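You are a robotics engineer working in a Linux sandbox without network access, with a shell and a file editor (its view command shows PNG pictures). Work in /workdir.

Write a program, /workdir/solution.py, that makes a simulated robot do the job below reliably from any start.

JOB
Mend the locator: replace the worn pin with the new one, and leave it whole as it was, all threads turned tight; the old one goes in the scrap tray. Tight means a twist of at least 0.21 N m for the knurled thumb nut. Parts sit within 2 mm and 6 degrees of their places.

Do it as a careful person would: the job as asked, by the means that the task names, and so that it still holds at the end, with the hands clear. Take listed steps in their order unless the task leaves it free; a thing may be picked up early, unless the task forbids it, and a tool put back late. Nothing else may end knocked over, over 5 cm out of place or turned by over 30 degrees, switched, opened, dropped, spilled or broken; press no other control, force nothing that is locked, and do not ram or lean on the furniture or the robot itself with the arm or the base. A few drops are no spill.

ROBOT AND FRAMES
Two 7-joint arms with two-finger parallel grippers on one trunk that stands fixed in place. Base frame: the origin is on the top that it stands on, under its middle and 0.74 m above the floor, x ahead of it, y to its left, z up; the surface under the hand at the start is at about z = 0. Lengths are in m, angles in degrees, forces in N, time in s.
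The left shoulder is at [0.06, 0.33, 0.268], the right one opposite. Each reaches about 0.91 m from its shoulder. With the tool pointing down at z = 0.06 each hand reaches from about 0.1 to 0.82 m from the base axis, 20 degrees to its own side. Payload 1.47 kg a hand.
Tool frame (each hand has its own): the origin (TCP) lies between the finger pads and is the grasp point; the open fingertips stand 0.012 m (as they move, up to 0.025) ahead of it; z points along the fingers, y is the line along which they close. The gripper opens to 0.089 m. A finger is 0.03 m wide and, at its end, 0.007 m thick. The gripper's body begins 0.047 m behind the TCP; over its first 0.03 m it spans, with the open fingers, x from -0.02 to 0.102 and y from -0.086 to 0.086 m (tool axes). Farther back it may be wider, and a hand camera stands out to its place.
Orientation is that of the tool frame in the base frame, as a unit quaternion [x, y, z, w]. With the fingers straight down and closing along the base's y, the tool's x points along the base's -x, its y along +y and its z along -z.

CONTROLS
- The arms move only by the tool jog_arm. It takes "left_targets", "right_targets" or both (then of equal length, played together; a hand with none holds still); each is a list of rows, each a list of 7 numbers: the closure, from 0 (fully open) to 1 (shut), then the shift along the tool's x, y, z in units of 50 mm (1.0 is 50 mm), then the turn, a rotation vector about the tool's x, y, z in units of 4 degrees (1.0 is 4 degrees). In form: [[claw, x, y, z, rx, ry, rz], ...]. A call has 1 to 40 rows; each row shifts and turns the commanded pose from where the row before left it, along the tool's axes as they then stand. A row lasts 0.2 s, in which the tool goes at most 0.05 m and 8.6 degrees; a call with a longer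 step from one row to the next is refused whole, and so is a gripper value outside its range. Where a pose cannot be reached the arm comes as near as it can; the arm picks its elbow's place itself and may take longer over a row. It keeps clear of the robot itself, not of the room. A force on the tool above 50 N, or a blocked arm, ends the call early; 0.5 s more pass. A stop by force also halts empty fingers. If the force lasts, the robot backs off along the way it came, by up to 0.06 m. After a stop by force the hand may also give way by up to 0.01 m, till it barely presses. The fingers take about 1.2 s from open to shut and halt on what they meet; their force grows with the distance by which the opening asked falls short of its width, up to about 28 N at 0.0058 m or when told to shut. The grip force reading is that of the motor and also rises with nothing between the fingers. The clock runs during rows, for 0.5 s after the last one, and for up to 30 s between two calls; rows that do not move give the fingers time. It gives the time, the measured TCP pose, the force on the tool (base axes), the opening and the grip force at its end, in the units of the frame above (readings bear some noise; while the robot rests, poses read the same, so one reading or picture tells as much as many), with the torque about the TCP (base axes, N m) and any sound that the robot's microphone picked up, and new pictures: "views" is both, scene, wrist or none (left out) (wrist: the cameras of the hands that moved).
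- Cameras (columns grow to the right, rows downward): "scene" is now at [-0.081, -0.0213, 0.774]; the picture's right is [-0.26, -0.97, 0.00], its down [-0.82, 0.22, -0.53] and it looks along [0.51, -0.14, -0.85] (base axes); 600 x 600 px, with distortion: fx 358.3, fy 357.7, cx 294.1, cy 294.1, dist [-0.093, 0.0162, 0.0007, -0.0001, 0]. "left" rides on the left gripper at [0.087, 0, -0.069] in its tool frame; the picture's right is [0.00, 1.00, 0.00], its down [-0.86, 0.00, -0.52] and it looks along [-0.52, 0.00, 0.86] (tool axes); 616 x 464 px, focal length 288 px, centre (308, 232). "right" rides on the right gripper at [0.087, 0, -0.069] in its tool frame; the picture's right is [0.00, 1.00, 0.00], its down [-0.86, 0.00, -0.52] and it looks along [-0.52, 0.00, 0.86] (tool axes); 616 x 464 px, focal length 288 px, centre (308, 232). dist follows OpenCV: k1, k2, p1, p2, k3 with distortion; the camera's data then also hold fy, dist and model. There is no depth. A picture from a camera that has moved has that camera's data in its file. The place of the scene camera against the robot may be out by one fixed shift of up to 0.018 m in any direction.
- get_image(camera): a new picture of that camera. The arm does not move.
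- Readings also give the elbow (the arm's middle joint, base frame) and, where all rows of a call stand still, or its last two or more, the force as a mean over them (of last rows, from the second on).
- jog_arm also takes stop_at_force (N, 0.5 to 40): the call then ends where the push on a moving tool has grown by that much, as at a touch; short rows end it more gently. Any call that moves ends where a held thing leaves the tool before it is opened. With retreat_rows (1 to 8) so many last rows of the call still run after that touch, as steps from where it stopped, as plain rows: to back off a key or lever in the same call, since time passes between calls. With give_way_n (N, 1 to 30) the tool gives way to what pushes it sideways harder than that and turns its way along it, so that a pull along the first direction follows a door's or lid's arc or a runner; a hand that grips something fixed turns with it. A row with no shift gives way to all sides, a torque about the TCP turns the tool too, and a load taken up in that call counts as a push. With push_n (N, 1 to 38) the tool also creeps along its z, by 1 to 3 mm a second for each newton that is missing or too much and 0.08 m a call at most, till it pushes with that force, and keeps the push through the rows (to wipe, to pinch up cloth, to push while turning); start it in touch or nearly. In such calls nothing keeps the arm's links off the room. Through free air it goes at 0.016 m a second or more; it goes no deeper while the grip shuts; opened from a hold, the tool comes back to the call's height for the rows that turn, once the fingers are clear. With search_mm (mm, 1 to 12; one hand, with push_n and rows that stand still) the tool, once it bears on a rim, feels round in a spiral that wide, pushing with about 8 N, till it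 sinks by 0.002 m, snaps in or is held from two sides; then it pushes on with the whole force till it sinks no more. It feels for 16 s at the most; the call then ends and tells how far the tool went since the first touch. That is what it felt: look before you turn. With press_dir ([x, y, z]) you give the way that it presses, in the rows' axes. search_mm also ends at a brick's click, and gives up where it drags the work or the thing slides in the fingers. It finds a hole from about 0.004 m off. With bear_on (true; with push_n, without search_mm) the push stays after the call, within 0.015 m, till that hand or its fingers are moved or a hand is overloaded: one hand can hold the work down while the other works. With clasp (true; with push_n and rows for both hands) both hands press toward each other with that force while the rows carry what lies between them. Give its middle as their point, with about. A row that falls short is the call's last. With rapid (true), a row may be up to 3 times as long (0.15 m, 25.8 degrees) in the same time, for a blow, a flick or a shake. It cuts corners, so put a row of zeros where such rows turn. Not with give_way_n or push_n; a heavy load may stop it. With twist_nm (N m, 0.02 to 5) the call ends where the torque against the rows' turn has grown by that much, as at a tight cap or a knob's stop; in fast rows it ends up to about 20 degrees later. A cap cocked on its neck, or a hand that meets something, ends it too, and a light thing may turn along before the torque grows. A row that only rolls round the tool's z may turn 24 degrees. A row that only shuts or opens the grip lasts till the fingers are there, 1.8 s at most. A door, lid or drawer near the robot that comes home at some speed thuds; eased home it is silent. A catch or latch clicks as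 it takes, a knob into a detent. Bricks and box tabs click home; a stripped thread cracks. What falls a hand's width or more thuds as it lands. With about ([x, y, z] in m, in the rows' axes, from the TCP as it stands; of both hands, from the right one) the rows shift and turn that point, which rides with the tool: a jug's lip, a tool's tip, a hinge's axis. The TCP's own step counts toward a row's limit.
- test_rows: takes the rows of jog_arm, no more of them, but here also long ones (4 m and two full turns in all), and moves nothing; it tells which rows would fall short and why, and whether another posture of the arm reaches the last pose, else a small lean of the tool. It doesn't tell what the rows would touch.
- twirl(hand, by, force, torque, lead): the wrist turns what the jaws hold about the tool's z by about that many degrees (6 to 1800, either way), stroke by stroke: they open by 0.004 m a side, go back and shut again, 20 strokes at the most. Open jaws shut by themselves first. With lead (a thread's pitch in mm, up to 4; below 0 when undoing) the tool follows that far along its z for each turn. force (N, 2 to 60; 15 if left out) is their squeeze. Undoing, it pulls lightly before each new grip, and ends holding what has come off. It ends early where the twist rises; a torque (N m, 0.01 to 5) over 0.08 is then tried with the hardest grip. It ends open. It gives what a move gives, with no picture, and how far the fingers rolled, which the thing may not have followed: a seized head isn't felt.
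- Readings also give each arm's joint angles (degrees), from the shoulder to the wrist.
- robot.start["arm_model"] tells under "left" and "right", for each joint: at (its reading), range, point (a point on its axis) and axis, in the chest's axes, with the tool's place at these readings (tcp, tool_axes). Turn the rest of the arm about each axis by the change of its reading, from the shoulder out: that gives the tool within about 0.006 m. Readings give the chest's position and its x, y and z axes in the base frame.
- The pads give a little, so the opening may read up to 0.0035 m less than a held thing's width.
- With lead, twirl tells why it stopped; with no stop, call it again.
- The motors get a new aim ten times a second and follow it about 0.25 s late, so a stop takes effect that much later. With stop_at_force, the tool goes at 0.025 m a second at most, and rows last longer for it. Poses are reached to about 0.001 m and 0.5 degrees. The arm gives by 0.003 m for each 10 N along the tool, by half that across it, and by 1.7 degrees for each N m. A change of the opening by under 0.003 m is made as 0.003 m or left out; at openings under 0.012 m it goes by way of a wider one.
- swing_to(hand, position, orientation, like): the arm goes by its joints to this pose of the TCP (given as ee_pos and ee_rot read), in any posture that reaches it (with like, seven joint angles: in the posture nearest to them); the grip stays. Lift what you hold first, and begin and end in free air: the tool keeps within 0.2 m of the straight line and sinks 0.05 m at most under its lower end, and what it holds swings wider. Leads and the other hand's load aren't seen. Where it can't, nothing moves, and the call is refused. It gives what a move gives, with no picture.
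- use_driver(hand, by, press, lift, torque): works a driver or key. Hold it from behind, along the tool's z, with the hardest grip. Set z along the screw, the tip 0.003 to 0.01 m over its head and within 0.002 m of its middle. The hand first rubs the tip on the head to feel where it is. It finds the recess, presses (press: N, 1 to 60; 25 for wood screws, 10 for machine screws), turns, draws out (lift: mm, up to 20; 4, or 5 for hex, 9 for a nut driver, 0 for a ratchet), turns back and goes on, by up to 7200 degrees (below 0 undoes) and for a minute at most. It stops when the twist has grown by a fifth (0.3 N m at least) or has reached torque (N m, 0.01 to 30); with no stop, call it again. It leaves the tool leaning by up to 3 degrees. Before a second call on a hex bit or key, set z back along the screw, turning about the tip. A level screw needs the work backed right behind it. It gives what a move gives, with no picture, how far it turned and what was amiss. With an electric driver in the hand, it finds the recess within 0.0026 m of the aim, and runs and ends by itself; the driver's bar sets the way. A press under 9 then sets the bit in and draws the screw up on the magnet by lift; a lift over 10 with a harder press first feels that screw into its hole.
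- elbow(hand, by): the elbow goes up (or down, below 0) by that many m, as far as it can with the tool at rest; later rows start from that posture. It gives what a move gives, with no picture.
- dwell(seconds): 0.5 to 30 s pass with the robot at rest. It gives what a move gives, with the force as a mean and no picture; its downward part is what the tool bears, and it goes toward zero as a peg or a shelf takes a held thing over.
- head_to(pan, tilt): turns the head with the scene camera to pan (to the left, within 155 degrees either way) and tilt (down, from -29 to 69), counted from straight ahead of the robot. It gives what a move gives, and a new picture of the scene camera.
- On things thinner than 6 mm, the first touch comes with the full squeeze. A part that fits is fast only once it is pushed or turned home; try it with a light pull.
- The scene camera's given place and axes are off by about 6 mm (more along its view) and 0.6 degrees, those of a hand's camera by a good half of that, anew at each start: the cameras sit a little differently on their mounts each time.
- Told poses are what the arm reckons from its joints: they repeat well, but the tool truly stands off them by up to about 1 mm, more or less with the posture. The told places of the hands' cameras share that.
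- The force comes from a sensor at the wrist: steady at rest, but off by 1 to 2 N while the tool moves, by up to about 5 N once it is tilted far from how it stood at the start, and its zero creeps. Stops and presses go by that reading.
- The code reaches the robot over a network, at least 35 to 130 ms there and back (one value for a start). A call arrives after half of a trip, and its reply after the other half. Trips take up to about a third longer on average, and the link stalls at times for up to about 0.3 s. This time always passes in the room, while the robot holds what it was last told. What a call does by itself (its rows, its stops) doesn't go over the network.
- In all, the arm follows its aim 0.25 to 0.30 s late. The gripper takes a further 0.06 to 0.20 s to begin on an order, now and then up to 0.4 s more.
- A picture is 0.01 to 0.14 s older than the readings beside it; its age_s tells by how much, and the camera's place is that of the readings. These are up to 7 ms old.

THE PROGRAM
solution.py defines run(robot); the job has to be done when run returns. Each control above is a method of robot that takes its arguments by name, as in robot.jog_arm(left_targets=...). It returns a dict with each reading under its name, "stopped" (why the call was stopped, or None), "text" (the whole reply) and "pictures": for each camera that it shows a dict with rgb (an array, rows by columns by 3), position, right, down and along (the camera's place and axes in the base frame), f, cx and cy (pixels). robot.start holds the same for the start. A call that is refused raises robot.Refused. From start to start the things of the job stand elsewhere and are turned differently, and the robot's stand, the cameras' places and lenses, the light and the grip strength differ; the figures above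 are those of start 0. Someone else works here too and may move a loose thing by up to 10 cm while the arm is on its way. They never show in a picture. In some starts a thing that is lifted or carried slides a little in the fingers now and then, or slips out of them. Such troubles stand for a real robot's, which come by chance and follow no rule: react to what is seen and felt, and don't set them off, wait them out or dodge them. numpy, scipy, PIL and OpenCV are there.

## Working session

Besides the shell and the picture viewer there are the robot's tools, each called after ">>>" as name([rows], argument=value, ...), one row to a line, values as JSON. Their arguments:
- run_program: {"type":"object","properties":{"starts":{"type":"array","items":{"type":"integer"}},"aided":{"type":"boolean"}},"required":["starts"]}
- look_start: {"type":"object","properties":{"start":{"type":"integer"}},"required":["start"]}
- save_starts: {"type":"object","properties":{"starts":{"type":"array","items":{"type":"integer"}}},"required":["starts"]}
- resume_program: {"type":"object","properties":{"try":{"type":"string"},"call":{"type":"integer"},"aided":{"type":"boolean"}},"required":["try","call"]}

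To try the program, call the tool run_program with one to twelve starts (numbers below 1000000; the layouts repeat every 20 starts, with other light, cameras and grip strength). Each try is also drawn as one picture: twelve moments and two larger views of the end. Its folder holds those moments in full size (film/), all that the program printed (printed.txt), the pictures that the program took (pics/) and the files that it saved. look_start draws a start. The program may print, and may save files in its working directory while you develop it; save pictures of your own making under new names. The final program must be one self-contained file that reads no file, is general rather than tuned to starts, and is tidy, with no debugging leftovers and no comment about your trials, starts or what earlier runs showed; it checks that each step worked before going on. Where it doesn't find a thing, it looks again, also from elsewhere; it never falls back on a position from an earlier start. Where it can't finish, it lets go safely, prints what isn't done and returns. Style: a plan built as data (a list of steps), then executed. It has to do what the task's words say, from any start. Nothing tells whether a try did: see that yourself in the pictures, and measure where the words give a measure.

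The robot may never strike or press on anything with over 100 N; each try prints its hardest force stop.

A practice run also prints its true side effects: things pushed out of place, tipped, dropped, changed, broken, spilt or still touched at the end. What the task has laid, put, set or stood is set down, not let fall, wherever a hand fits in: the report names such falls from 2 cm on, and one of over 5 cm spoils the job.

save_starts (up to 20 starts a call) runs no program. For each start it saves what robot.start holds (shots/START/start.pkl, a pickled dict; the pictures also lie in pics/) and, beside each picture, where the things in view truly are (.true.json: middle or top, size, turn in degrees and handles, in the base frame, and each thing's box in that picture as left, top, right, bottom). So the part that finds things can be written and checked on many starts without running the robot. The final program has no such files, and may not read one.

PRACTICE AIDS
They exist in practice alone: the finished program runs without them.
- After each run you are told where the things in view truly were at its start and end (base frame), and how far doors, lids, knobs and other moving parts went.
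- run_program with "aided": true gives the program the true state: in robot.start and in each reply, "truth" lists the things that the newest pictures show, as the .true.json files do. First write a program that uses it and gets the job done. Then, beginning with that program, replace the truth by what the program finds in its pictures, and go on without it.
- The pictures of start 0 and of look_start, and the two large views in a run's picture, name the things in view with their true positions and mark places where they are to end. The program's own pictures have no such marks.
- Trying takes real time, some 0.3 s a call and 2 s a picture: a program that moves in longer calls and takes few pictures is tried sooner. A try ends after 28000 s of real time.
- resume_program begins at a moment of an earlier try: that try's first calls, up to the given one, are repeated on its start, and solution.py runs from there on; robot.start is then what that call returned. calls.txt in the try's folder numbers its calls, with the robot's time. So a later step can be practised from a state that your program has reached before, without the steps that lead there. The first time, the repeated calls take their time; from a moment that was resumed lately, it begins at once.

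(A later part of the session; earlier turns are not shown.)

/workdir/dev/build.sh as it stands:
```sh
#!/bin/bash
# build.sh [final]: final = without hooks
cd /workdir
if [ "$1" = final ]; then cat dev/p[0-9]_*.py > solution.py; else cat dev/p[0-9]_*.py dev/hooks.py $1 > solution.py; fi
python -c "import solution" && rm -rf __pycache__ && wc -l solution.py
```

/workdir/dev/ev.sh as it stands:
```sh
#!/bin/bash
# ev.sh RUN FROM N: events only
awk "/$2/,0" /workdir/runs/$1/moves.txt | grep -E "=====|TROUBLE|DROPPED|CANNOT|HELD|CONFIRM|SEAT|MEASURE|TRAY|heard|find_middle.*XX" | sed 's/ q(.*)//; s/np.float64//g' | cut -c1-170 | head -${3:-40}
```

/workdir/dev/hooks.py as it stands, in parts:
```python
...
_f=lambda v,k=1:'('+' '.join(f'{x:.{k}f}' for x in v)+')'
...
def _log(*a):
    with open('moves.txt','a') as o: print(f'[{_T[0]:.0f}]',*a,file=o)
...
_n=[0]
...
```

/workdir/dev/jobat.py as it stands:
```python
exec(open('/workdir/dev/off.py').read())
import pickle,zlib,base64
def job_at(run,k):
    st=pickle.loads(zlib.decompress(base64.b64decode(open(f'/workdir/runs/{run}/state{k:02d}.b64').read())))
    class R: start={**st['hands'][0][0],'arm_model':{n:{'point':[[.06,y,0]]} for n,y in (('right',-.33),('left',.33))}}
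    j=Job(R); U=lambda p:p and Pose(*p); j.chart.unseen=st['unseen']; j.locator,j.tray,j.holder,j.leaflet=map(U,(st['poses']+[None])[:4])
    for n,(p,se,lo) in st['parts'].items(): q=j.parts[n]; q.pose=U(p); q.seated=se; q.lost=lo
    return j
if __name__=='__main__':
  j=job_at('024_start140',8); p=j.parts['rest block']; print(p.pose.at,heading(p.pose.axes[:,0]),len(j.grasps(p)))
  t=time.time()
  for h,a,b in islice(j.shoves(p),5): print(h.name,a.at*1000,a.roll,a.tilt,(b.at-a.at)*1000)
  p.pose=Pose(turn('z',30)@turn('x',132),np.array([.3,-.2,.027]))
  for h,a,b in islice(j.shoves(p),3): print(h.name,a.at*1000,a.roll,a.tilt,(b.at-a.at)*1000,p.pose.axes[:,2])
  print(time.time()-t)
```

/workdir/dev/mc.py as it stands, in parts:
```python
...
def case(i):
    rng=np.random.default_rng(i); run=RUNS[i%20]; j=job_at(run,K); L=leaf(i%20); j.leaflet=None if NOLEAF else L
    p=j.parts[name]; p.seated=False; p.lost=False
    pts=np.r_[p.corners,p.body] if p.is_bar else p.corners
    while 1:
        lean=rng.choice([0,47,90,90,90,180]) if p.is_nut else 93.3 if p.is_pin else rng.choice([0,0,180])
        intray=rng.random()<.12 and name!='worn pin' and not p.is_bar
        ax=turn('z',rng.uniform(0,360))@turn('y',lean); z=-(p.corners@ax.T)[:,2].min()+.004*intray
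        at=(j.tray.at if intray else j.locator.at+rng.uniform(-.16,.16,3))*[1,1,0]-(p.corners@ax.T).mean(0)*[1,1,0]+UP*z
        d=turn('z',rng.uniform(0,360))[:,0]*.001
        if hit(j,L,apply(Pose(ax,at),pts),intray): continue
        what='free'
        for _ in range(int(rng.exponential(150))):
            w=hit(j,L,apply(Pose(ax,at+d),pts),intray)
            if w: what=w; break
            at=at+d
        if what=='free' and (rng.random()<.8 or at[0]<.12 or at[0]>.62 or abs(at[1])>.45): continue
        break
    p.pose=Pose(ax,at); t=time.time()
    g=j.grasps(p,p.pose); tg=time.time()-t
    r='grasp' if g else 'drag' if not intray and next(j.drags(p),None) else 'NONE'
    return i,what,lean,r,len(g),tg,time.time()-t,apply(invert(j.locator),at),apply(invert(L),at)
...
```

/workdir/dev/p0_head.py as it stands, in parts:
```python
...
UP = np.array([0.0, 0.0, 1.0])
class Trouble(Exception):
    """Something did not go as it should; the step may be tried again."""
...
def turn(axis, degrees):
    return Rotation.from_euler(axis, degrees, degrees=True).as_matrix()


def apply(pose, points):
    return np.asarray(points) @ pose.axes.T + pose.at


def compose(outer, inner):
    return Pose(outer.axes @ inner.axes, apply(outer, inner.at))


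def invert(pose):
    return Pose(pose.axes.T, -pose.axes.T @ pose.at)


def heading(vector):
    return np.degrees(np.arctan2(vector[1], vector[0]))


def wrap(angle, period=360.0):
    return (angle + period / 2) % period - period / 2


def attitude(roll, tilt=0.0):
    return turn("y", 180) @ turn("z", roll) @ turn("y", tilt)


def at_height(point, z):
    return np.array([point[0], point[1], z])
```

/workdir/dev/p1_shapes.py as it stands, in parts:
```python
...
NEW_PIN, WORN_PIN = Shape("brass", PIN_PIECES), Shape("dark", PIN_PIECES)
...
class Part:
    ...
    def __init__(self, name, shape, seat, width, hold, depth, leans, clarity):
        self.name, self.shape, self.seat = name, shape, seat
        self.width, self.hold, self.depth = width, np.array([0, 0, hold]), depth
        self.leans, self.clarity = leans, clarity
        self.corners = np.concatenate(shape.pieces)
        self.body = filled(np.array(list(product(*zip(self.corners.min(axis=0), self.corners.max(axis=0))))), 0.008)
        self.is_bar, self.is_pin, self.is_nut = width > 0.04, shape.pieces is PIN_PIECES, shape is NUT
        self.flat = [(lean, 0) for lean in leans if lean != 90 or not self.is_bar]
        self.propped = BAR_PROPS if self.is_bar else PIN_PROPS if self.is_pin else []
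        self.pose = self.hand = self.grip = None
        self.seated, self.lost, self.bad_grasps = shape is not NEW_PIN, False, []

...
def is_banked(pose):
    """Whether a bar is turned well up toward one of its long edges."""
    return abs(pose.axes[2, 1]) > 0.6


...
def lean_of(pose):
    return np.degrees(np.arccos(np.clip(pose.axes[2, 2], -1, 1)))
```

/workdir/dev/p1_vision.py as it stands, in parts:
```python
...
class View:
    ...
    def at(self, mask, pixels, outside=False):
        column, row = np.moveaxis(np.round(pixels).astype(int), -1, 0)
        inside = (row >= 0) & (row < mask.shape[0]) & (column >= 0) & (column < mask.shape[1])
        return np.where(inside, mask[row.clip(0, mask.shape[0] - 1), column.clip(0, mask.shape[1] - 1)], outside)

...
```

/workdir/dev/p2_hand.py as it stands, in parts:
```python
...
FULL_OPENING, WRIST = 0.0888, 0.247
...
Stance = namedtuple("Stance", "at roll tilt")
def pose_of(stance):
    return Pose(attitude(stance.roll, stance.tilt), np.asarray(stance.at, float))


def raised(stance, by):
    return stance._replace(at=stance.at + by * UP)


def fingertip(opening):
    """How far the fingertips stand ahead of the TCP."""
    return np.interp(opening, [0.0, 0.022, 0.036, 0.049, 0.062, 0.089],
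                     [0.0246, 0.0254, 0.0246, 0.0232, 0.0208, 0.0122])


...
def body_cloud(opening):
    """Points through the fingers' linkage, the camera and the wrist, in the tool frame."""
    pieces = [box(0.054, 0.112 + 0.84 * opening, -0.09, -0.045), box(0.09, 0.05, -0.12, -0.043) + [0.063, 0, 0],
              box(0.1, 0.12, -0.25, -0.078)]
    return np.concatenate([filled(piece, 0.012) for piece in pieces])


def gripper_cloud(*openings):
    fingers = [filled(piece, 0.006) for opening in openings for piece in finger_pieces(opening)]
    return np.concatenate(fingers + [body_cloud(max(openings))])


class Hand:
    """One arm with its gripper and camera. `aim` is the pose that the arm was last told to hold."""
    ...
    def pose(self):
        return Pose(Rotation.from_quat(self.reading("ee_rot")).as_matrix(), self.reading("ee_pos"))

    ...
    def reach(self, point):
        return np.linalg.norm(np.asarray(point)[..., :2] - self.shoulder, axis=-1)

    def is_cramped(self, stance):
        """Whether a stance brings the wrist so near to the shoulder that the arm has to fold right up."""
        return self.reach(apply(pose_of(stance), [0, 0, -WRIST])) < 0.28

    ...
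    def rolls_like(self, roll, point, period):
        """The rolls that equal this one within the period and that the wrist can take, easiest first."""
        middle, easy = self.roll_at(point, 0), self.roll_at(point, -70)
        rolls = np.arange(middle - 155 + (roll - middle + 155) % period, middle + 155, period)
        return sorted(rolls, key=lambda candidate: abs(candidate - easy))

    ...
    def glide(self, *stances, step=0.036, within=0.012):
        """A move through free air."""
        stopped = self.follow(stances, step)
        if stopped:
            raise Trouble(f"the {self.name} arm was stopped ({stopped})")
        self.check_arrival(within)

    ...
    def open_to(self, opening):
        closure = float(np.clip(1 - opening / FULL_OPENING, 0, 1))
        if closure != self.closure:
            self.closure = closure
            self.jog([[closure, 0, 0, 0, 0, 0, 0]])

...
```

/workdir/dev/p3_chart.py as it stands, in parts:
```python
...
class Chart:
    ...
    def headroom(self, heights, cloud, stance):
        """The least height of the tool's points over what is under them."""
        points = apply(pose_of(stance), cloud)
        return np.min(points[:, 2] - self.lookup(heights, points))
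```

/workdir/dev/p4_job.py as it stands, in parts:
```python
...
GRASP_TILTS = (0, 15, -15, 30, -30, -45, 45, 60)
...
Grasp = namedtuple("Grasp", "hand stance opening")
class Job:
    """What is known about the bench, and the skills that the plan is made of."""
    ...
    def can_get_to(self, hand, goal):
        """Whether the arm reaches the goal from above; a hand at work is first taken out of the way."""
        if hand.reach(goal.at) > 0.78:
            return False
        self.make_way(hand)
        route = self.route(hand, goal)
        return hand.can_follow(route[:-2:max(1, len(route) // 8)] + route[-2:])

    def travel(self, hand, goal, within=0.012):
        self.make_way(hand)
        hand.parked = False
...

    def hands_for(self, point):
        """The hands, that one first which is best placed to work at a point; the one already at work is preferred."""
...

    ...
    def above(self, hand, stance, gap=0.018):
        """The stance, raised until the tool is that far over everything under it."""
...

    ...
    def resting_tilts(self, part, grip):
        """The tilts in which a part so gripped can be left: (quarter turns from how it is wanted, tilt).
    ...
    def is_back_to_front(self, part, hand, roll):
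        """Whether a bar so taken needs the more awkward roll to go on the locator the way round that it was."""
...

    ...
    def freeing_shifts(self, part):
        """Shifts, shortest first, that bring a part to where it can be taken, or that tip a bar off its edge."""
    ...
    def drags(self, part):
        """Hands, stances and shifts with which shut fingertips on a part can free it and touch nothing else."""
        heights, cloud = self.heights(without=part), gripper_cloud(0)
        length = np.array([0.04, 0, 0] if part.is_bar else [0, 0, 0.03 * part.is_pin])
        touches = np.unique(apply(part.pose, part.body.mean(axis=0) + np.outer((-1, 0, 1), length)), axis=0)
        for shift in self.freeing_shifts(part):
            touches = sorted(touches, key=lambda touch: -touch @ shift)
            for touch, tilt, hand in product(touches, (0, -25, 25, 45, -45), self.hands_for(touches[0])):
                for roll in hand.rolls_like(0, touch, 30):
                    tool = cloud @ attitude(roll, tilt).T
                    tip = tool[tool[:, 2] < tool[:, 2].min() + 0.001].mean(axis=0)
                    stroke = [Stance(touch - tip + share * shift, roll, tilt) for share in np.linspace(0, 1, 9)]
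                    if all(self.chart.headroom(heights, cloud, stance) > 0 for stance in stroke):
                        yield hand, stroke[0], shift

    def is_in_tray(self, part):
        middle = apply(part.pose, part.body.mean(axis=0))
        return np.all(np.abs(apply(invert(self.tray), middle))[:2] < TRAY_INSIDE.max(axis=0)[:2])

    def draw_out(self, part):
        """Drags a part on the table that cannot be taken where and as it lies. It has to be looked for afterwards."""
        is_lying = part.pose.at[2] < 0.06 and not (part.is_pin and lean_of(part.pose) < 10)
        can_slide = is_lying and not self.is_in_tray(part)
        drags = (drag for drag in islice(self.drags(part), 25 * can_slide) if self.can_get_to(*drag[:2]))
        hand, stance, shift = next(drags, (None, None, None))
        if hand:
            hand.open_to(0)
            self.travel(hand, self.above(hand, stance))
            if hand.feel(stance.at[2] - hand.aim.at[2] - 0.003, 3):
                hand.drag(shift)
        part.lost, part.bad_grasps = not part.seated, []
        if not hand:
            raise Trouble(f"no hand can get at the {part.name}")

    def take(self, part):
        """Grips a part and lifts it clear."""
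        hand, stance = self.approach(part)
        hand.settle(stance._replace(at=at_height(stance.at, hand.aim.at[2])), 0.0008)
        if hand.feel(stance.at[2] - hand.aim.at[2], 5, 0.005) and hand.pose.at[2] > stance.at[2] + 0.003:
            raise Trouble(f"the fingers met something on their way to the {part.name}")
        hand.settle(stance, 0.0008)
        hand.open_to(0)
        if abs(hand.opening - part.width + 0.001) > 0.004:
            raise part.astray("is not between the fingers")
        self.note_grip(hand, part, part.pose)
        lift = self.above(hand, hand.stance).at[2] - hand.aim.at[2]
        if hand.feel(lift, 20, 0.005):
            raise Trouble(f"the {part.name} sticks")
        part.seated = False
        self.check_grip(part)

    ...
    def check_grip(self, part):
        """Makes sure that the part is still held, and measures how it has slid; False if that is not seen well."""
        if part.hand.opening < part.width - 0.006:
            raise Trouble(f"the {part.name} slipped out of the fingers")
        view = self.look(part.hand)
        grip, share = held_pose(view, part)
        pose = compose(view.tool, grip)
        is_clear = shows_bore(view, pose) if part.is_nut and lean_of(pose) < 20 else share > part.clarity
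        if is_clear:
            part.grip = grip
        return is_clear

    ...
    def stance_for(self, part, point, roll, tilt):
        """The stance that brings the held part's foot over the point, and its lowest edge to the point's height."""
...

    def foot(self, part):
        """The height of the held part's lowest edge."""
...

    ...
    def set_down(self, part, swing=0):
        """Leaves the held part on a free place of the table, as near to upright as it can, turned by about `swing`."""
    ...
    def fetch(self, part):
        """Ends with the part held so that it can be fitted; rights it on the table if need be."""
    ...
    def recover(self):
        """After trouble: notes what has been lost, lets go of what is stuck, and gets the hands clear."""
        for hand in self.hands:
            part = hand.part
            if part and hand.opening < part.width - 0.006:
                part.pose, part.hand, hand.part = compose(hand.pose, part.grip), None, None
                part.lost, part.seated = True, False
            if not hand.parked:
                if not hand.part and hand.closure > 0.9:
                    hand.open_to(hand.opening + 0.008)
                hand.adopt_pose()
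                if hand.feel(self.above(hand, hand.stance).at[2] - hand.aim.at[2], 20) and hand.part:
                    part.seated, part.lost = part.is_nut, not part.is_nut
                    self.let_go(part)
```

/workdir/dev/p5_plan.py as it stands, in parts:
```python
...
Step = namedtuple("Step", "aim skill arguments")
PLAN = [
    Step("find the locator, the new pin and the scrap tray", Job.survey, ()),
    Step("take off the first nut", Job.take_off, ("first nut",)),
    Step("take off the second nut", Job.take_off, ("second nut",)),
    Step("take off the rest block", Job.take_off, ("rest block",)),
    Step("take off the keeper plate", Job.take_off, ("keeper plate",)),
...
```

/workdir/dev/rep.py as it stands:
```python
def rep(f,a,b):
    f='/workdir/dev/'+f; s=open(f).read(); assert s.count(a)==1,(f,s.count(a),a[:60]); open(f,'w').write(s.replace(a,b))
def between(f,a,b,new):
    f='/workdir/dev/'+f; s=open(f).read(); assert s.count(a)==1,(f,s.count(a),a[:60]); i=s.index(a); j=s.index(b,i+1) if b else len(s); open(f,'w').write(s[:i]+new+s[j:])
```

```bash
cd /workdir && cat > /tmp/ed.py <<'E'
exec(open('/workdir/dev/rep.py').read())
between('p4_job.py','    def grasps(self, part, pose):','    def is_back_to_front','''    def holds(self, part, pose):
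        """Hands, rolls and points with which to take a part, each with the cost of its awkwardness.

        A nut that is not flat can also be taken askew or by its faces, if only to bring it into the open.
        """
        is_round = not part.is_bar and abs(pose.axes[2, 2]) > 0.8
        square = 90 - heading(pose.axes[:, 1]) if part.is_bar else 0 if is_round else -heading(pose.axes[:, 2])
        period = 15 if is_round or part.is_nut else 180
        aside = 0.028 if part.is_bar else 0.006 if part.is_pin else 0.0105
        shifts = (0,) if part.seated else () if part.is_bar and is_banked(pose) else (0, aside, -aside)
        for hand, shift in product(self.hands, shifts):
            for order, roll in enumerate(hand.rolls_like(square, pose.at, period)):
                along = pose.axes[:, 0] if part.is_bar else attitude(roll)[:, 0]
                askew = 0 if is_round else abs(wrap(roll - square, 180))
                cost = order * period / 30 + 90 * bool(shift) + 30 * min(askew, 110 - askew)
                yield hand, roll, apply(pose, part.hold) + shift * along + 0.005 * (askew > 70) * UP, cost

    def grasps(self, part, pose):
        """The ways to take a part that lies in this pose without touching anything else, best first."""
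        heights, options, tip = self.heights(without=part), [], fingertip(part.width)
        widened = ndimage.maximum_filter(heights, 5)
        clouds = {gap: gripper_cloud(part.width, part.width + gap) for gap in (0.02, 0.009)}
        body, goal = body_cloud(FULL_OPENING), (self.tray if part.shape is WORN_PIN else self.locator).at
        for (hand, roll, hold, cost), tilt in product(self.holds(part, pose), GRASP_TILTS):
            stance = Stance(hold - (tip - part.depth) * attitude(roll, tilt)[:, 2], roll, tilt)
            shorts = {gap: max(0.0019 - self.chart.headroom(heights, clouds[gap], stance), 0) for gap in clouds}
            gap = min(shorts, key=shorts.get)
            stance = raised(stance, shorts[gap])
            drop = part.depth * np.cos(np.radians(tilt)) + 0.015 * abs(np.sin(np.radians(tilt))) - shorts[gap]
            endings = self.resting_tilts(part, compose(invert(pose_of(stance)), pose))
            if drop < 0.003 or not endings or hand.reach(hold) > 0.76:
                continue
            if any(name == hand.name and abs(r - roll) < 40 and t == tilt for name, r, t in part.bad_grasps):
                continue
            stretch = max(abs(hand.reach(hold) - 0.44) - 0.16, 0) + max(hand.reach(goal) - 0.6, 0)
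            cost += (200 * endings[0][0] + max(abs(endings[0][1]), abs(tilt)) + 3000 * shorts[gap]
                     + 15 * (part.is_bar and self.is_back_to_front(part, hand, roll))
                     + 10 * (self.chart.headroom(widened, body, stance) < 0.005)
                     + 10 * (self.chart.headroom(widened, clouds[gap], stance) < 0) + 20 * (gap < 0.02)
                     + 20 * (hand.side < 0) + 400 * stretch + 25 * hand.is_cramped(stance))
            options.append((cost, Grasp(hand, stance, part.width + gap)))
        return [grasp for _, grasp in sorted(options, key=lambda option: option[0])]

''')
E
python /tmp/ed.py; export OMP_NUM_THREADS=1; time python dev/mc.py "second nut" 120 v
```

```text
base {'grasp': 36, 'drag': 3, 'NONE': 0}
free {'grasp': 26, 'drag': 0, 'NONE': 2}
holder {'grasp': 4, 'drag': 1, 'NONE': 1}
intray {'grasp': 15, 'drag': 0, 'NONE': 5}
leaflet {'grasp': 11, 'drag': 1, 'NONE': 0}
tray {'grasp': 13, 'drag': 1, 'NONE': 1}
time 0.47554937601089475 20.571783781051636
8 intray 0 NONE [-336.89  -80.36    4.  ] [-102.56 -266.06    4.  ]
15 leaflet 90 drag [  25.16 -110.54   14.  ] [ -12.7  -107.63   14.  ]
20 intray 0 NONE [-322.56  -83.42    4.  ] [ -71.9  -452.58    4.  ]
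22 intray 47 NONE [-309.     39.25   10.15] [-238.6  -347.67   10.15]
49 free 90 NONE [210.32 199.44  14.  ] [-329.39  170.51   14.  ]
54 tray 47 drag [-135.89  -19.84    6.15] [-175.75 -216.01    6.15]
68 holder 90 NONE [175.87 -59.07  14.  ] [-193.54  239.01   14.  ]
69 base 0 drag [-10.33 -64.59   0.  ] [-86.38 -73.09   0.  ]
79 free 180 NONE [-246.54   22.76   22.  ] [-199.   -197.52   22.  ]
80 intray 180 NONE [-317.57  -76.94   22.  ] [ -78.47 -447.69   22.  ]
84 base 0 drag [-23.65 -64.3    0.  ] [ -78.84 -124.66    0.  ]
89 base 0 drag [ 48.95 -64.38   0.  ] [-81.23 -14.03   0.  ]
94 tray 90 NONE [-121.73  -20.45   14.  ] [-175.6  -201.84   14.  ]
104 holder 180 drag [163.68 -80.7   18.  ] [-29.81  56.88  18.  ]
108 intray 0 NONE [-234.52  -49.35    4.  ] [-147.23 -168.88    4.  ]
real	0m57.312s
user	1m53.166s
sys	0m0.273s
```

```bash
cd /workdir && cat > /tmp/ed.py <<'E'
exec(open('/workdir/dev/rep.py').read())
between('p4_job.py','        length = np.array([0.04, 0, 0] if part.is_bar','                for roll in hand.rolls_like(0, touch, 30)','''        middle, length = apply(part.pose, part.body.mean(axis=0)), part.pose.axes[:, 0 if part.is_bar else 2]
        for shift in self.freeing_shifts(part):
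            aside = 0.007 * shift / np.linalg.norm(shift) if part.is_nut else 0.035 * length
            touches = sorted((middle, middle + aside, middle - aside), key=lambda touch: -touch @ shift)
            for touch, tilt, hand in product(touches, (0, -25, 25, 45, -45), self.hands_for(middle)):
''')
between('p4_job.py','    def is_in_tray(self, part):','    def draw_out','')
rep('p4_job.py','''        is_lying = part.pose.at[2] < 0.06 and not (part.is_pin and lean_of(part.pose) < 10)
        can_slide = is_lying and not self.is_in_tray(part)
        drags = (drag for drag in islice(self.drags(part), 25 * can_slide)''','''        is_lying = part.pose.at[2] < 0.06 and not (part.is_pin and lean_of(part.pose) < 10)
        drags = (drag for drag in islice(self.drags(part), 25 * is_lying)''')
E
python /tmp/ed.py; sed -i 's/if not intray and next/if next/' dev/mc.py; export OMP_NUM_THREADS=1; time python dev/mc.py "second nut" 120 v;  time python dev/mc.py "new pin" 100 v
```

```text
base {'grasp': 36, 'drag': 3, 'NONE': 0}
free {'grasp': 26, 'drag': 0, 'NONE': 2}
holder {'grasp': 4, 'drag': 2, 'NONE': 0}
intray {'grasp': 15, 'drag': 4, 'NONE': 1}
leaflet {'grasp': 11, 'drag': 1, 'NONE': 0}
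tray {'grasp': 13, 'drag': 2, 'NONE': 0}
time 0.4888816018899282 23.33229374885559
8 intray 0 NONE [-336.89  -80.36    4.  ] [-102.56 -266.06    4.  ]
15 leaflet 90 drag [  25.16 -110.54   14.  ] [ -12.7  -107.63   14.  ]
20 intray 0 drag [-322.56  -83.42    4.  ] [ -71.9  -452.58    4.  ]
22 intray 47 drag [-309.     39.25   10.15] [-238.6  -347.67   10.15]
49 free 90 NONE [210.32 199.44  14.  ] [-329.39  170.51   14.  ]
54 tray 47 drag [-135.89  -19.84    6.15] [-175.75 -216.01    6.15]
68 holder 90 drag [175.87 -59.07  14.  ] [-193.54  239.01   14.  ]
69 base 0 drag [-10.33 -64.59   0.  ] [-86.38 -73.09   0.  ]
79 free 180 NONE [-246.54   22.76   22.  ] [-199.   -197.52   22.  ]
80 intray 180 drag [-317.57  -76.94   22.  ] [ -78.47 -447.69   22.  ]
84 base 0 drag [-23.65 -64.3    0.  ] [ -78.84 -124.66    0.  ]
89 base 0 drag [ 48.95 -64.38   0.  ] [-81.23 -14.03   0.  ]
94 tray 90 drag [-121.73  -20.45   14.  ] [-175.6  -201.84   14.  ]
104 holder 180 drag [163.68 -80.7   18.  ] [-29.81  56.88  18.  ]
108 intray 0 drag [-234.52  -49.35    4.  ] [-147.23 -168.88    4.  ]
base {'grasp': 24, 'drag': 9, 'NONE': 0}
free {'grasp': 20, 'drag': 3, 'NONE': 1}
holder {'grasp': 4, 'drag': 1, 'NONE': 0}
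intray {'grasp': 4, 'drag': 4, 'NONE': 7}
leaflet {'grasp': 12, 'drag': 7, 'NONE': 0}
tray {'grasp': 2, 'drag': 2, 'NONE': 0}
time 0.05271817922592163 2.514436960220337
0 free 93.3 drag [78.37 23.28 12.42] [-185.24  -53.48   12.42]
3 intray 93.3 NONE [-347.34  -56.3    16.42] [ -56.41 -440.61   16.42]
8 intray 93.3 NONE [-244.4  -135.22   16.42] [ -60.82 -166.96   16.42]
10 leaflet 93.3 drag [ -84.12 -153.95   12.42] [-22.82 -18.77  12.42]
13 leaflet 93.3 drag [ -77.72 -172.6    12.42] [ -18.33 -161.38   12.42]
19 intray 93.3 NONE [-293.67   61.81   16.42] [-237.24 -245.32   16.42]
22 base 93.3 drag [ 3.75 81.11 12.42] [-307.    -39.64   12.42]
31 intray 93.3 NONE [-302.62 -143.6    16.42] [ -59.41 -385.61   16.42]
32 base 93.3 drag [ 16.15 -95.81  12.42] [-115.63   22.88   12.42]
34 intray 93.3 drag [-139.01   43.76   16.42] [-239.22 -221.18   16.42]
35 base 93.3 drag [-64.49  85.49  12.42] [-205.43 -204.18   12.42]
38 leaflet 93.3 drag [  37.43 -214.87   12.42] [ -8.41 -76.14  12.42]
45 base 93.3 drag [-105.36   81.74   12.42] [-180.72 -240.71   12.42]
46 base 93.3 drag [63.15 55.78 12.42] [-236.18   40.16   12.42]
49 intray 93.3 NONE [-163.79  -57.06   16.42] [-107.74 -225.24   16.42]
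50 leaflet 93.3 drag [ -61.85 -172.82   12.42] [-4.69  4.11 12.42]
51 base 93.3 drag [-80.5   53.29  12.42] [-248.16 -156.53   12.42]
53 intray 93.3 drag [-165.12  -89.66   16.42] [-113.88 -234.78   16.42]
58 base 93.3 drag [-29.55  84.45  12.42] [-308.87 -137.84   12.42]
61 leaflet 93.3 drag [ 107.58 -134.77   12.42] [-17.37  28.49  12.42]
62 leaflet 93.3 drag [ -83.89 -207.69   12.42] [ -11.78 -102.31   12.42]
65 intray 93.3 NONE [-230.77 -227.79   16.42] [ 138.4  -339.2    16.42]
68 tray 93.3 drag [-199.01  -77.61   12.42] [-124.08 -129.84   12.42]
69 intray 93.3 drag [-181.86   47.96   16.42] [-213.96 -233.75   16.42]
73 holder 93.3 drag [137.84 -50.67  12.42] [-105.18   70.56   12.42]
74 free 93.3 NONE [-160.1    -0.44   16.42] [-194.36 -240.83   16.42]
75 leaflet 93.3 drag [ 147.22 -125.54   12.42] [-2.05 14.88 12.42]
77 free 93.3 drag [-218.63 -100.1    16.42] [ -62.93 -213.5    16.42]
81 base 93.3 drag [ -6.9  -56.77  12.42] [-93.54 -87.2   12.42]
85 intray 93.3 NONE [-248.99 -229.63   16.42] [ 141.79 -357.2    16.42]
88 free 93.3 drag [  24.28 -116.84   12.42] [-115.64   96.71   12.42]
89 intray 93.3 drag [-217.47   -0.85   16.42] [-168.57 -273.62   16.42]
95 base 93.3 drag [ 14.99 -58.31  12.42] [ -64.54 -119.65   12.42]
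99 tray 93.3 drag [-238.49  -99.33   12.42] [ -77.07 -187.38   12.42]
real	0m57.631s
user	1m53.650s
sys	0m0.204s

real	0m12.102s
user	0m23.004s
sys	0m0.239s
```

```bash
cd /workdir && grep -h -A1 "TROUBLE the .* hand lost" runs/0[234]*/moves.txt | grep -o " w[0-9.]* " | sort | uniq -c | sort -k1nr | head -20; cat dev/drops2.py
```

```text
     18  w0.0 
      1  w15.2 
      1  w15.5 
      1  w15.6 
      1  w16.0 
      1  w16.3 
      1  w17.1 
      1  w19.5 
      1  w22.1 
      1  w23.2 
      1  w24.8 
      1  w26.0 
      1  w28.1 
      1  w3.5 
      1  w32.0 
      1  w32.1 
      1  w32.4 
      1  w36.0 

# ======== DEV: induced drops while lifting or hovering over the seat
_RNG=[None]; _EP={'part':None,'kind':None,'z':None,'drops':0}
def _djog(s,rows,_j=Hand.jog,**kw):
    if _RNG[0] is None: _RNG[0]=np.random.default_rng(int(np.asarray(s.robot.start['pictures']['scene']['rgb']).sum()) if s.robot.start.get('pictures') else 1)
    R=_RNG[0]
    if not s.part:
        if not s.parked and _EP['part'] and not _EP['part'].hand: _EP['part']=None
        return _j(s,rows,**kw)
    if _EP['part'] is not s.part:
        on=R.random()<((.3 if s.part.is_bar else .6) if _EP["drops"]<4 else 0)
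        _EP.update(part=s.part,kind=on and ('lift' if R.random()<.6 else 'hover'),z=s.aim.at[2]+R.uniform(.012,.07))
    if not _EP['kind'] or 'push_n' in kw or 'twist_nm' in kw: return _j(s,rows,**kw)
    c=1-(s.part.width+.006)/FULL_OPENING; who=_who(4)
    if _EP['kind']=='lift':
        p=s.aim; k=None
        for i,r in enumerate(rows):
            p=compose(p,Pose(Rotation.from_rotvec(np.array(r[4:])*4,degrees=True).as_matrix(),np.array(r[1:4])*.05))
            if p.at[2]>_EP['z']: k=i; break
        if k is None: return _j(s,rows,**kw)
        _j(s,rows[:k+1],**kw)
    else:
        if not ('settle<put_on' in who or 'settle<start_nut' in who): return _j(s,rows,**kw)
        if R.random()<.5: _j(s,rows,**kw)
    _EP['kind']=None; _EP['drops']+=1
    _j(s,[[c,0,0,0,0,0,0]]*4); _j(s,[[c,0,0,-.1,0,0,0]]*3); _j(s,[[1.,0,0,0,0,0,0]]); s.adopt_pose()
    _log('DROPPED',s.part.name,_f(s.pose.at*1000,0),_who(4)); raise Trouble(f'(induced) drop of {s.part.name}')
Hand.jog=_djog
```

```bash
cd /workdir && cat > /tmp/ed.py <<'E'
exec(open('/workdir/dev/rep.py').read())
rep('p1_shapes.py','''        self.flat = [''','''        self.least_width = 0.008 if self.is_nut else width - 0.006
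        self.flat = [''')
rep('p4_job.py','''        if abs(hand.opening - part.width + 0.001) > 0.004:
            raise part.astray''','''        if not part.least_width < hand.opening < part.width + 0.003:
            raise part.astray''')
rep('p4_job.py','''        if part.hand.opening < part.width - 0.006:
            raise Trouble(f"the {part.name} slipped out of the fingers")
''','''        if part.hand.opening < part.least_width:
            raise Trouble(f"the {part.name} slipped out of the fingers")
        if part.hand.opening < part.width - 0.006:
            return False
''')
rep('p4_job.py','if part and hand.opening < part.width - 0.006:','if part and hand.opening < part.least_width:')
E
python /tmp/ed.py; cat > dev/stress.py <<'E'

# ======== DEV: drops a part at awkward places and fetches it back
_SR=[None]; _WHAT=globals().get('_WHAT','first nut'); _KINDS=globals().get('_KINDS',['leaflet','base','leaflet','trayout','corner','holder'])
def _drop(job,name,kind):
    if _SR[0] is None: _SR[0]=np.random.default_rng(int(abs(job.tray.at[:2].sum())*1e7)%100000)
    R=_SR[0]; part=job.parts[name]; job.fetch(part); hand=part.hand; sg=lambda:R.choice([-1,1]); r=.014 if part.is_nut else .02
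    if kind=='leaflet':
        y=apply(invert(job.leaflet),job.locator.at)[1]; p=apply(job.leaflet,[R.uniform(-.012,.004),np.clip(y+R.uniform(-.12,.12),-.19,.19),0])
    elif kind=='base':
        p=apply(job.locator,[R.uniform(-.06,.06),0,0])+[R.uniform(.052,.066)*(1 if R.random()<.75 else -1),0,0]
    elif kind=='trayout': p=apply(job.tray,[R.uniform(-.05,.05),sg()*(.060+r*.7),0])
    elif kind=='corner': p=apply(job.tray,[sg()*.054,sg()*.039,0])
    else: p=job.holder.at+.037*turn('z',R.uniform(0,360))[:,0]
    p=at_height(p,.004); tilt=R.choice([0,30,50,60])
    sts=sorted((job.above(hand,job.stance_for(part,p,roll,tilt),.004) for roll in hand.rolls_like(R.uniform(0,30),p,30)),key=lambda s:s.at[2]+R.uniform(0,.01))
    st=next((s for s in sts if job.can_get_to(hand,s) and not hand.is_cramped(s)),None)
    if st is None: _log('NODROP',kind); return
    job.travel(hand,st); _log('DROPPED',name,kind,_f(p*1000,0),f'from {job.foot(part)*1000:.0f} tilt {tilt}')
    part.pose,part.hand,hand.part=compose(hand.pose,part.grip),None,None; part.lost=True
    hand.open_to(part.width+.008); hand.glide(job.above(hand,hand.stance))
def _back(job,name):
    part=job.parts[name]; job.fetch(part); _log('FETCHED',name); job.set_down(part)
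_n0=globals().get('_N0',2)
PLAN[_n0:]=[s for i,k in enumerate(_KINDS) for s in (Step(f'drop {i} {k}',_drop,(_WHAT,k)),Step(f'fetch {i} {k}',_back,(_WHAT,)))]
def _drag(s,shift,_d=Hand.drag): _log('DRAG',_f(shift*1000,0),f'r{s.roll:.0f} t{s.tilt:.0f}'); return _d(s,shift)
Hand.drag=_drag
def _ng(j,hand,part,pose,_n=Job.note_grip): _log('GRIP',part.name,f'w{hand.opening*1000:.1f} r{hand.roll:.0f} t{hand.tilt:.0f}'); return _n(j,hand,part,pose)
Job.note_grip=_ng
E
sed -i 's/|heard|/|heard|GRIP|DRAG|FETCHED|NODROP|/' dev/ev.sh; dev/build.sh dev/stress.py
```

```text
1747 solution.py
```

>>> run_program(starts=[4005,4009,4004,4015,4006,4001], aided=true)

```text
start 4005: the program ran to its end; ended at 2405 s after 1390 calls; force stops 0; side effects: none; picture: runs/045_start4005/film.png
truly, at the start (base frame, m): new pin middle [0.39, 0.3, 0.053], turned -90.0 degrees; blue keeper plate middle [0.335, 0.1, 0.11], turned -90.0 degrees; black rest block middle [0.335, 0.1, 0.127], turned -90.0 degrees; knurled thumb nut middle [0.335, 0.142, 0.141], turned -90.0 degrees; knurled thumb nut middle [0.335, 0.058, 0.141], turned -90.0 degrees; worn pin middle [0.335, 0.1, 0.124], turned -90.0 degrees; loc scrap top [0.527, -0.144, 0.004], turned -113.0 degrees; leaflet middle [0.548, 0.211, 0.133], turned -95.0 degrees; scrap tray middle [0.527, -0.144, 0.018], turned -113.0 degrees
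truly, at the end (base frame, m): new pin middle [0.39, 0.3, 0.053], turned -90.0 degrees; blue keeper plate middle [0.335, 0.1, 0.11], turned -90.0 degrees; black rest block middle [0.335, 0.1, 0.127], turned -90.0 degrees; knurled thumb nut middle [0.335, 0.142, 0.141], turned -89.0 degrees; knurled thumb nut middle [0.551, -0.193, 0.016], turned -104.0 degrees; worn pin middle [0.335, 0.1, 0.124], turned -90.0 degrees; loc scrap top [0.533, -0.128, 0.004], turned -112.0 degrees
fetch 2 leaflet: something is in the way under the first nut
fetch 2 leaflet: something is in the way under the first nut
fetch 2 leaflet: something is in the way under the first nut
drop 3 trayout: the right hand lost what it held
drop 4 corner: the right arm was stopped (stopped in row 24 (right hand): the arm was blocked; the commanded pose is now the measured one)
fetch 4 corner: the first nut was not found
fetch 4 corner: the first nut was not found
fetch 4 corner: the first nut was not found
fetch 4 corner: the first nut was not found
fetch 4 corner: the first nut was not found
fetch 4 corner: the first nut was not found
fetch 4 corner: the first nut was not found
fetch 4 corner: the first nut was not found
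Not done: fetch 4 corner; drop 5 holder; fetch 5 holder

start 4009: the program ran to its end; ended at 947 s after 710 calls; force stops 0; side effects: none; picture: runs/045_start4009/film.png
truly, at the start (base frame, m): new pin middle [0.39, 0.3, 0.053], turned -90.0 degrees; blue keeper plate middle [0.335, 0.1, 0.11], turned -90.0 degrees; black rest block middle [0.335, 0.1, 0.127], turned -90.0 degrees; knurled thumb nut middle [0.335, 0.142, 0.141], turned -90.0 degrees; knurled thumb nut middle [0.335, 0.058, 0.141], turned -90.0 degrees; worn pin middle [0.335, 0.1, 0.124], turned -90.0 degrees; loc scrap top [0.322, -0.096, 0.004], turned -116.0 degrees; scrap tray middle [0.322, -0.096, 0.018], turned -116.0 degrees; leaflet middle [0.574, 0.178, 0.133], turned -85.0 degrees
truly, at the end (base frame, m): new pin middle [0.39, 0.3, 0.053], turned -90.0 degrees; blue keeper plate middle [0.335, 0.1, 0.11], turned -90.0 degrees; black rest block middle [0.335, 0.1, 0.127], turned -90.0 degrees; knurled thumb nut middle [0.335, 0.142, 0.141], turned -90.0 degrees; knurled thumb nut middle [0.418, -0.213, 0.009], turned -66.0 degrees; worn pin middle [0.335, 0.1, 0.124], turned -90.0 degrees; loc scrap top [0.325, -0.091, 0.004], turned -115.0 degrees; scrap tray middle [0.325, -0.091, 0.018], turned -115.0 degrees; leaflet middle [0.578, 0.178, 0.133], turned -85.0 degrees
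fetch 0 leaflet: the right arm fell short of its aim
drop 2 leaflet: the right hand lost what it held
The locator is mended.

start 4004: the program ran to its end; ended at 2124 s after 1262 calls; force stops 0; side effects: none; picture: runs/045_start4004/film.png
truly, at the start (base frame, m): new pin middle [0.34, 0.2, 0.053], turned -90.0 degrees; blue keeper plate middle [0.285, 0.0, 0.11], turned -90.0 degrees; black rest block middle [0.285, 0.0, 0.127], turned -90.0 degrees; knurled thumb nut middle [0.285, 0.042, 0.141], turned -90.0 degrees; knurled thumb nut middle [0.285, -0.042, 0.141], turned -90.0 degrees; worn pin middle [0.285, 0.0, 0.124], turned -90.0 degrees; loc scrap top [0.444, -0.266, 0.004], turned -112.0 degrees; leaflet middle [0.499, 0.129, 0.133], turned -80.0 degrees; scrap tray middle [0.444, -0.266, 0.018], turned -112.0 degrees
truly, at the end (base frame, m): new pin middle [0.34, 0.2, 0.053], turned -90.0 degrees; blue keeper plate middle [0.285, 0.0, 0.11], turned -90.0 degrees; black rest block middle [0.285, 0.0, 0.127], turned -90.0 degrees; knurled thumb nut middle [0.285, 0.042, 0.141], turned -90.0 degrees; knurled thumb nut middle [0.403, -0.314, 0.016], turned -170.0 degrees; worn pin middle [0.285, 0.0, 0.124], turned -90.0 degrees; loc scrap top [0.446, -0.267, 0.004], turned -111.0 degrees; scrap tray middle [0.446, -0.267, 0.018], turned -111.0 degrees
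fetch 3 trayout: the fingers met something on their way to the first nut
fetch 4 corner: the first nut was not found
fetch 4 corner: the first nut was not found
fetch 4 corner: the first nut was not found
fetch 4 corner: the first nut was not found
fetch 4 corner: the first nut was not found
fetch 4 corner: the first nut was not found
fetch 4 corner: the first nut was not found
fetch 4 corner: the first nut was not found
Not done: fetch 4 corner; drop 5 holder; fetch 5 holder

start 4015: the program ran to its end; ended at 528 s after 263 calls; force stops 0; side effects: none; picture: runs/045_start4015/film.png
truly, at the start (base frame, m): new pin middle [0.34, 0.2, 0.053], turned -90.0 degrees; blue keeper plate middle [0.285, 0.0, 0.11], turned -90.0 degrees; black rest block middle [0.285, 0.0, 0.127], turned -90.0 degrees; knurled thumb nut middle [0.285, 0.042, 0.141], turned -90.0 degrees; knurled thumb nut middle [0.285, -0.042, 0.141], turned -90.0 degrees; worn pin middle [0.285, 0.0, 0.124], turned -90.0 degrees; loc scrap top [0.28, -0.243, 0.004], turned -91.0 degrees; leaflet middle [0.507, 0.129, 0.133], turned -92.0 degrees; scrap tray middle [0.28, -0.243, 0.018], turned -91.0 degrees
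truly, at the end (base frame, m): new pin middle [0.34, 0.2, 0.053], turned -90.0 degrees; blue keeper plate middle [0.285, 0.0, 0.11], turned -90.0 degrees; black rest block middle [0.285, 0.0, 0.127], turned -90.0 degrees; knurled thumb nut middle [0.285, 0.042, 0.141], turned -90.0 degrees; knurled thumb nut middle [0.349, 0.002, 0.013], turned -66.0 degrees; worn pin middle [0.285, 0.0, 0.124], turned -90.0 degrees; loc scrap top [0.28, -0.243, 0.004], turned -91.0 degrees; scrap tray middle [0.28, -0.243, 0.018], turned -91.0 degrees
fetch 0 leaflet: no hand can get at the first nut
fetch 0 leaflet: no hand can get at the first nut
fetch 0 leaflet: no hand can get at the first nut
fetch 0 leaflet: no hand can get at the first nut
fetch 0 leaflet: no hand can get at the first nut
fetch 0 leaflet: no hand can get at the first nut
fetch 0 leaflet: no hand can get at the first nut
fetch 0 leaflet: no hand can get at the first nut
Not done: fetch 0 leaflet; drop 1 base; fetch 1 base; drop 2 leaflet; fetch 2 leaflet; drop 3 trayout; fetch 3 trayout; drop 4 corner; fetch 4 corner; drop 5 holder; fetch 5 holder

start 4006: the program ran to its end; ended at 509 s after 353 calls; force stops 0; side effects: loc nut1 is still touched; picture: runs/045_start4006/film.png
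truly, at the start (base frame, m): new pin middle [0.29, 0.35, 0.053], turned -90.0 degrees; blue keeper plate middle [0.235, 0.15, 0.11], turned -90.0 degrees; black rest block middle [0.235, 0.15, 0.127], turned -90.0 degrees; knurled thumb nut middle [0.235, 0.192, 0.141], turned -90.0 degrees; knurled thumb nut middle [0.235, 0.108, 0.141], turned -90.0 degrees; worn pin middle [0.235, 0.15, 0.124], turned -90.0 degrees; loc scrap top [0.253, -0.157, 0.004], turned -116.0 degrees; leaflet middle [0.512, 0.19, 0.133], turned -87.0 degrees; scrap tray middle [0.253, -0.157, 0.018], turned -116.0 degrees
truly, at the end (base frame, m): new pin middle [0.29, 0.35, 0.053], turned -90.0 degrees; blue keeper plate middle [0.235, 0.15, 0.11], turned -90.0 degrees; black rest block middle [0.235, 0.15, 0.127], turned -90.0 degrees; knurled thumb nut middle [0.235, 0.192, 0.141], turned -90.0 degrees; knurled thumb nut middle [0.368, -0.237, 0.024], turned 171.0 degrees; worn pin middle [0.235, 0.15, 0.124], turned -90.0 degrees; loc scrap top [0.253, -0.157, 0.004], turned -116.0 degrees; scrap tray middle [0.253, -0.157, 0.018], turned -116.0 degrees
fetch 1 base: something is in the way under the first nut
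fetch 1 base: something is in the way under the first nut
fetch 1 base: something is in the way under the first nut
fetch 1 base: something is in the way under the first nut
fetch 1 base: something is in the way under the first nut
fetch 1 base: something is in the way under the first nut
fetch 1 base: something is in the way under the first nut
fetch 1 base: something is in the way under the first nut
let go safely: something is in the way under the first nut
let go safely: something is in the way under the first nut
let go safely: something is in the way under the first nut
let go safely: something is in the way under the first nut
let go safely: something is in the way under the first nut
let go safely: something is in the way under the first nut
let go safely: something is in the way under the first nut
let go safely: something is in the way under the first nut
Not done: fetch 1 base; drop 2 leaflet; fetch 2 leaflet; drop 3 trayout; fetch 3 trayout; drop 4 corner; fetch 4 corner; drop 5 holder; fetch 5 holder

start 4001: the program ran to its end; ended at 697 s after 346 calls; force stops 0; side effects: none; picture: runs/045_start4001/film.png
truly, at the start (base frame, m): new pin middle [0.39, 0.25, 0.053], turned -90.0 degrees; blue keeper plate middle [0.335, 0.05, 0.11], turned -90.0 degrees; black rest block middle [0.335, 0.05, 0.127], turned -90.0 degrees; knurled thumb nut middle [0.335, 0.092, 0.141], turned -90.0 degrees; knurled thumb nut middle [0.335, 0.008, 0.141], turned -90.0 degrees; worn pin middle [0.335, 0.05, 0.124], turned -90.0 degrees; loc scrap top [0.434, -0.244, 0.004], turned -74.0 degrees; leaflet middle [0.583, 0.126, 0.133], turned -91.0 degrees; scrap tray middle [0.434, -0.244, 0.018], turned -74.0 degrees
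truly, at the end (base frame, m): new pin middle [0.39, 0.25, 0.053], turned -90.0 degrees; blue keeper plate middle [0.335, 0.05, 0.11], turned -90.0 degrees; black rest block middle [0.335, 0.05, 0.127], turned -90.0 degrees; knurled thumb nut middle [0.335, 0.092, 0.141], turned -90.0 degrees; knurled thumb nut middle [0.402, 0.051, 0.009], turned -62.0 degrees; worn pin middle [0.335, 0.05, 0.124], turned -90.0 degrees; scrap tray middle [0.434, -0.244, 0.018], turned -74.0 degrees
fetch 1 base: no hand can get at the first nut
fetch 1 base: no hand can get at the first nut
fetch 1 base: no hand can get at the first nut
fetch 1 base: no hand can get at the first nut
fetch 1 base: no hand can get at the first nut
fetch 1 base: no hand can get at the first nut
fetch 1 base: no hand can get at the first nut
fetch 1 base: no hand can get at the first nut
Not done: fetch 1 base; drop 2 leaflet; fetch 2 leaflet; drop 3 trayout; fetch 3 trayout; drop 4 corner; fetch 4 corner; drop 5 holder; fetch 5 holder
```

```bash
cd /workdir && dev/ev.sh 045_start4006 "drop 0" 34; echo; dev/ev.sh 045_start4009 "drop 0" 14
```

```text
[226] ===== drop 0 leaflet calls 122
[230] CONFIRM first nut True ov0.96 sh1.00 d(-0.2 -0.3 0.0) (366.5 -238.4 0.0) yaw-69.7 up(-0.00 0.00 1.00) ERR(-0.5 -0.4 0.0) yaw20.3 ttilt0
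[236] GRIP first nut w28.0 r90 t0
[236] HELD first nut 1.00 d(0.0 0.0 -0.0) hold(0.0 0.0 15.4) lean0.1 ERR(-0.4 -0.3 0.0) yaw20.2 ttilt0
[238] HELD first nut 1.00 d(0.0 0.0 -0.0) hold(0.0 0.0 15.4) lean0.1 ERR(0.0 -0.5 -0.4) yaw20.2 ttilt0
[242] DROPPED first nut leaflet (413 277 4) from 51 tilt 50
[245] ===== fetch 0 leaflet calls 137
[274] MEASURE first nut (400.6 258.6 10.5) (0 6 13 20 27) 0.90 (407.4 262.2 6.1) yaw-146.5 up(-0.61 -0.40 0.68) ERR(-0.1 -0.4 0.3) yaw33.5 ttilt47
[293] CONFIRM first nut True ov0.95 sh0.93 d(-0.3 0.1 0.0) (407.1 262.3 6.1) yaw-147.5 up(-0.62 -0.39 0.68) ERR(-0.5 -0.2 0.3) yaw32.5 ttilt47
[302] GRIP first nut w26.0 r148 t30
[302] HELD first nut 0.93 d(-0.4 0.0 -0.2) hold(7.7 0.0 23.4) lean-16.8 ERR(-0.5 0.0 0.3) yaw31.4 ttilt48
[304] HELD first nut 0.95 d(-0.2 0.0 0.3) hold(7.4 0.0 23.8) lean-16.8 ERR(-0.9 0.2 0.4) yaw31.5 ttilt48
[309] HELD first nut 0.98 d(-0.0 0.0 -0.0) hold(7.4 0.0 23.7) lean-16.9 ERR(-0.6 0.2 0.4) yaw22.4 ttilt1
[313] CONFIRM first nut True ov0.97 sh0.96 d(-0.3 -0.3 0.0) (368.2 -237.7 0.0) yaw-147.6 up(0.00 0.00 1.00) ERR(-0.8 0.3 0.0) yaw22.4 ttilt0
[318] CONFIRM first nut True ov0.96 sh0.99 d(0.4 0.1 0.0) (368.6 -237.6 0.0) yaw-147.6 up(0.00 0.00 1.00) ERR(-0.4 0.4 0.0) yaw22.4 ttilt0
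[323] GRIP first nut w27.2 r90 t0
[323] HELD first nut 1.00 d(0.0 0.0 -0.0) hold(0.5 0.0 16.1) lean0.3 ERR(-0.2 -0.6 0.0) yaw22.4 ttilt0
[325] HELD first nut 1.00 d(0.0 0.0 -0.0) hold(0.5 0.0 16.1) lean0.3 ERR(-0.4 0.1 0.3) yaw22.4 ttilt0
[325] FETCHED first nut
[326] HELD first nut 1.00 d(0.0 0.0 0.0) hold(0.5 0.0 16.1) lean0.3 ERR(-0.4 0.1 -0.3) yaw22.3 ttilt0
[331] CONFIRM first nut True ov0.97 sh0.99 d(0.1 -0.2 0.0) (367.2 -238.2 0.0) yaw-147.6 up(0.00 0.00 1.00) ERR(-0.8 -0.2 0.0) yaw21.4 ttilt0
[331] ===== drop 1 base calls 195
[335] CONFIRM first nut True ov0.96 sh0.99 d(-0.0 0.1 0.0) (367.2 -238.2 0.0) yaw-147.6 up(0.00 0.00 1.00) ERR(-0.8 -0.2 0.0) yaw21.4 ttilt0
[340] GRIP first nut w27.2 r90 t0
[340] HELD first nut 1.00 d(0.1 0.0 -0.0) hold(-0.1 0.0 16.0) lean0.2 ERR(0.3 -0.0 0.0) yaw21.5 ttilt0
[342] HELD first nut 1.00 d(0.0 0.0 -0.0) hold(-0.1 0.0 16.0) lean0.2 ERR(-0.7 0.2 0.2) yaw21.5 ttilt0
[342] CANNOT right (0.165 0.177 0.135 174.601 30.000) can_get_to
[347] DROPPED first nut base (179 178 4) from 139 tilt 30
[348] open_to r (180.9 163.9 167.0) r84.7 t30.1 F(-0.5 0.1 -0.3) T-0.04 w36.4  heard: thud
[349] ===== fetch 1 base calls 211
[364] MEASURE first nut (234.8 150.0 104.0) (0 30 116 132 138 142) None
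[386] MEASURE first nut (59.3 148.1 14.0) (0) 0.93 (56.3 143.9 18.0) yaw178.9 up(0.00 0.00 -1.00) ERR(-0.7 -0.1 0.0) yaw-88.1 ttilt180
[386] CANNOT right (0.049 0.148 0.031 30.000 -30.000) can_get_to<approach<take
[386] CANNOT right (0.048 0.144 0.031 0.000 -30.000) can_get_to<approach<take

[208] ===== drop 0 leaflet calls 119
[212] CONFIRM first nut True ov0.96 sh0.99 d(-0.0 -0.3 0.0) (407.1 -227.3 0.0) yaw-70.1 up(0.00 0.00 1.00) ERR(0.1 -0.3 0.0) yaw52.9 ttilt0
[218] GRIP first nut w27.2 r90 t0
[218] HELD first nut 1.00 d(-0.1 0.0 -0.0) hold(0.0 0.0 15.8) lean-0.2 ERR(0.3 -0.3 0.0) yaw52.8 ttilt0
[220] HELD first nut 1.00 d(-0.0 0.0 -0.0) hold(0.0 0.0 15.8) lean-0.1 ERR(0.2 0.6 0.7) yaw52.8 ttilt0
[224] DROPPED first nut leaflet (492 45 4) from 43 tilt 30
[226] ===== fetch 0 leaflet calls 135
[247] MEASURE first nut (457.2 41.8 10.5) (0) 0.91 (457.0 41.8 18.0) yaw-180.0 up(0.00 -0.00 -1.00) ERR(0.0 0.8 0.0) yaw-28.0 ttilt180
[256] CONFIRM first nut True ov0.98 sh0.99 d(0.2 -0.1 0.0) (457.2 41.7 18.0) yaw-180.0 up(0.00 -0.00 -1.00) ERR(0.2 0.7 0.0) yaw-28.0 ttilt180
[262] GRIP first nut w27.2 r75 t-30
[262] HELD first nut 0.58 d(-0.5 0.0 0.2) hold(5.2 0.0 25.6) lean149.9 ERR(0.0 0.1 0.0) yaw-29.0 ttilt180
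[265] HELD first nut 0.61 d(-0.0 0.0 0.0) hold(5.2 0.0 25.6) lean149.8 ERR(0.1 0.2 -0.7) yaw-29.0 ttilt180
[269] HELD first nut 0.79 d(-1.5 0.0 0.9) hold(3.7 0.0 26.6) lean149.7 ERR(0.1 0.5 0.1) yaw-0.1 ttilt89
[274] CONFIRM first nut True ov0.92 sh0.89 d(-0.7 -0.1 0.0) (417.4 -213.1 14.0) yaw-165.0 up(-0.26 0.97 -0.00) ERR(0.1 -0.4 1.0) yaw-0.0 ttilt90
```

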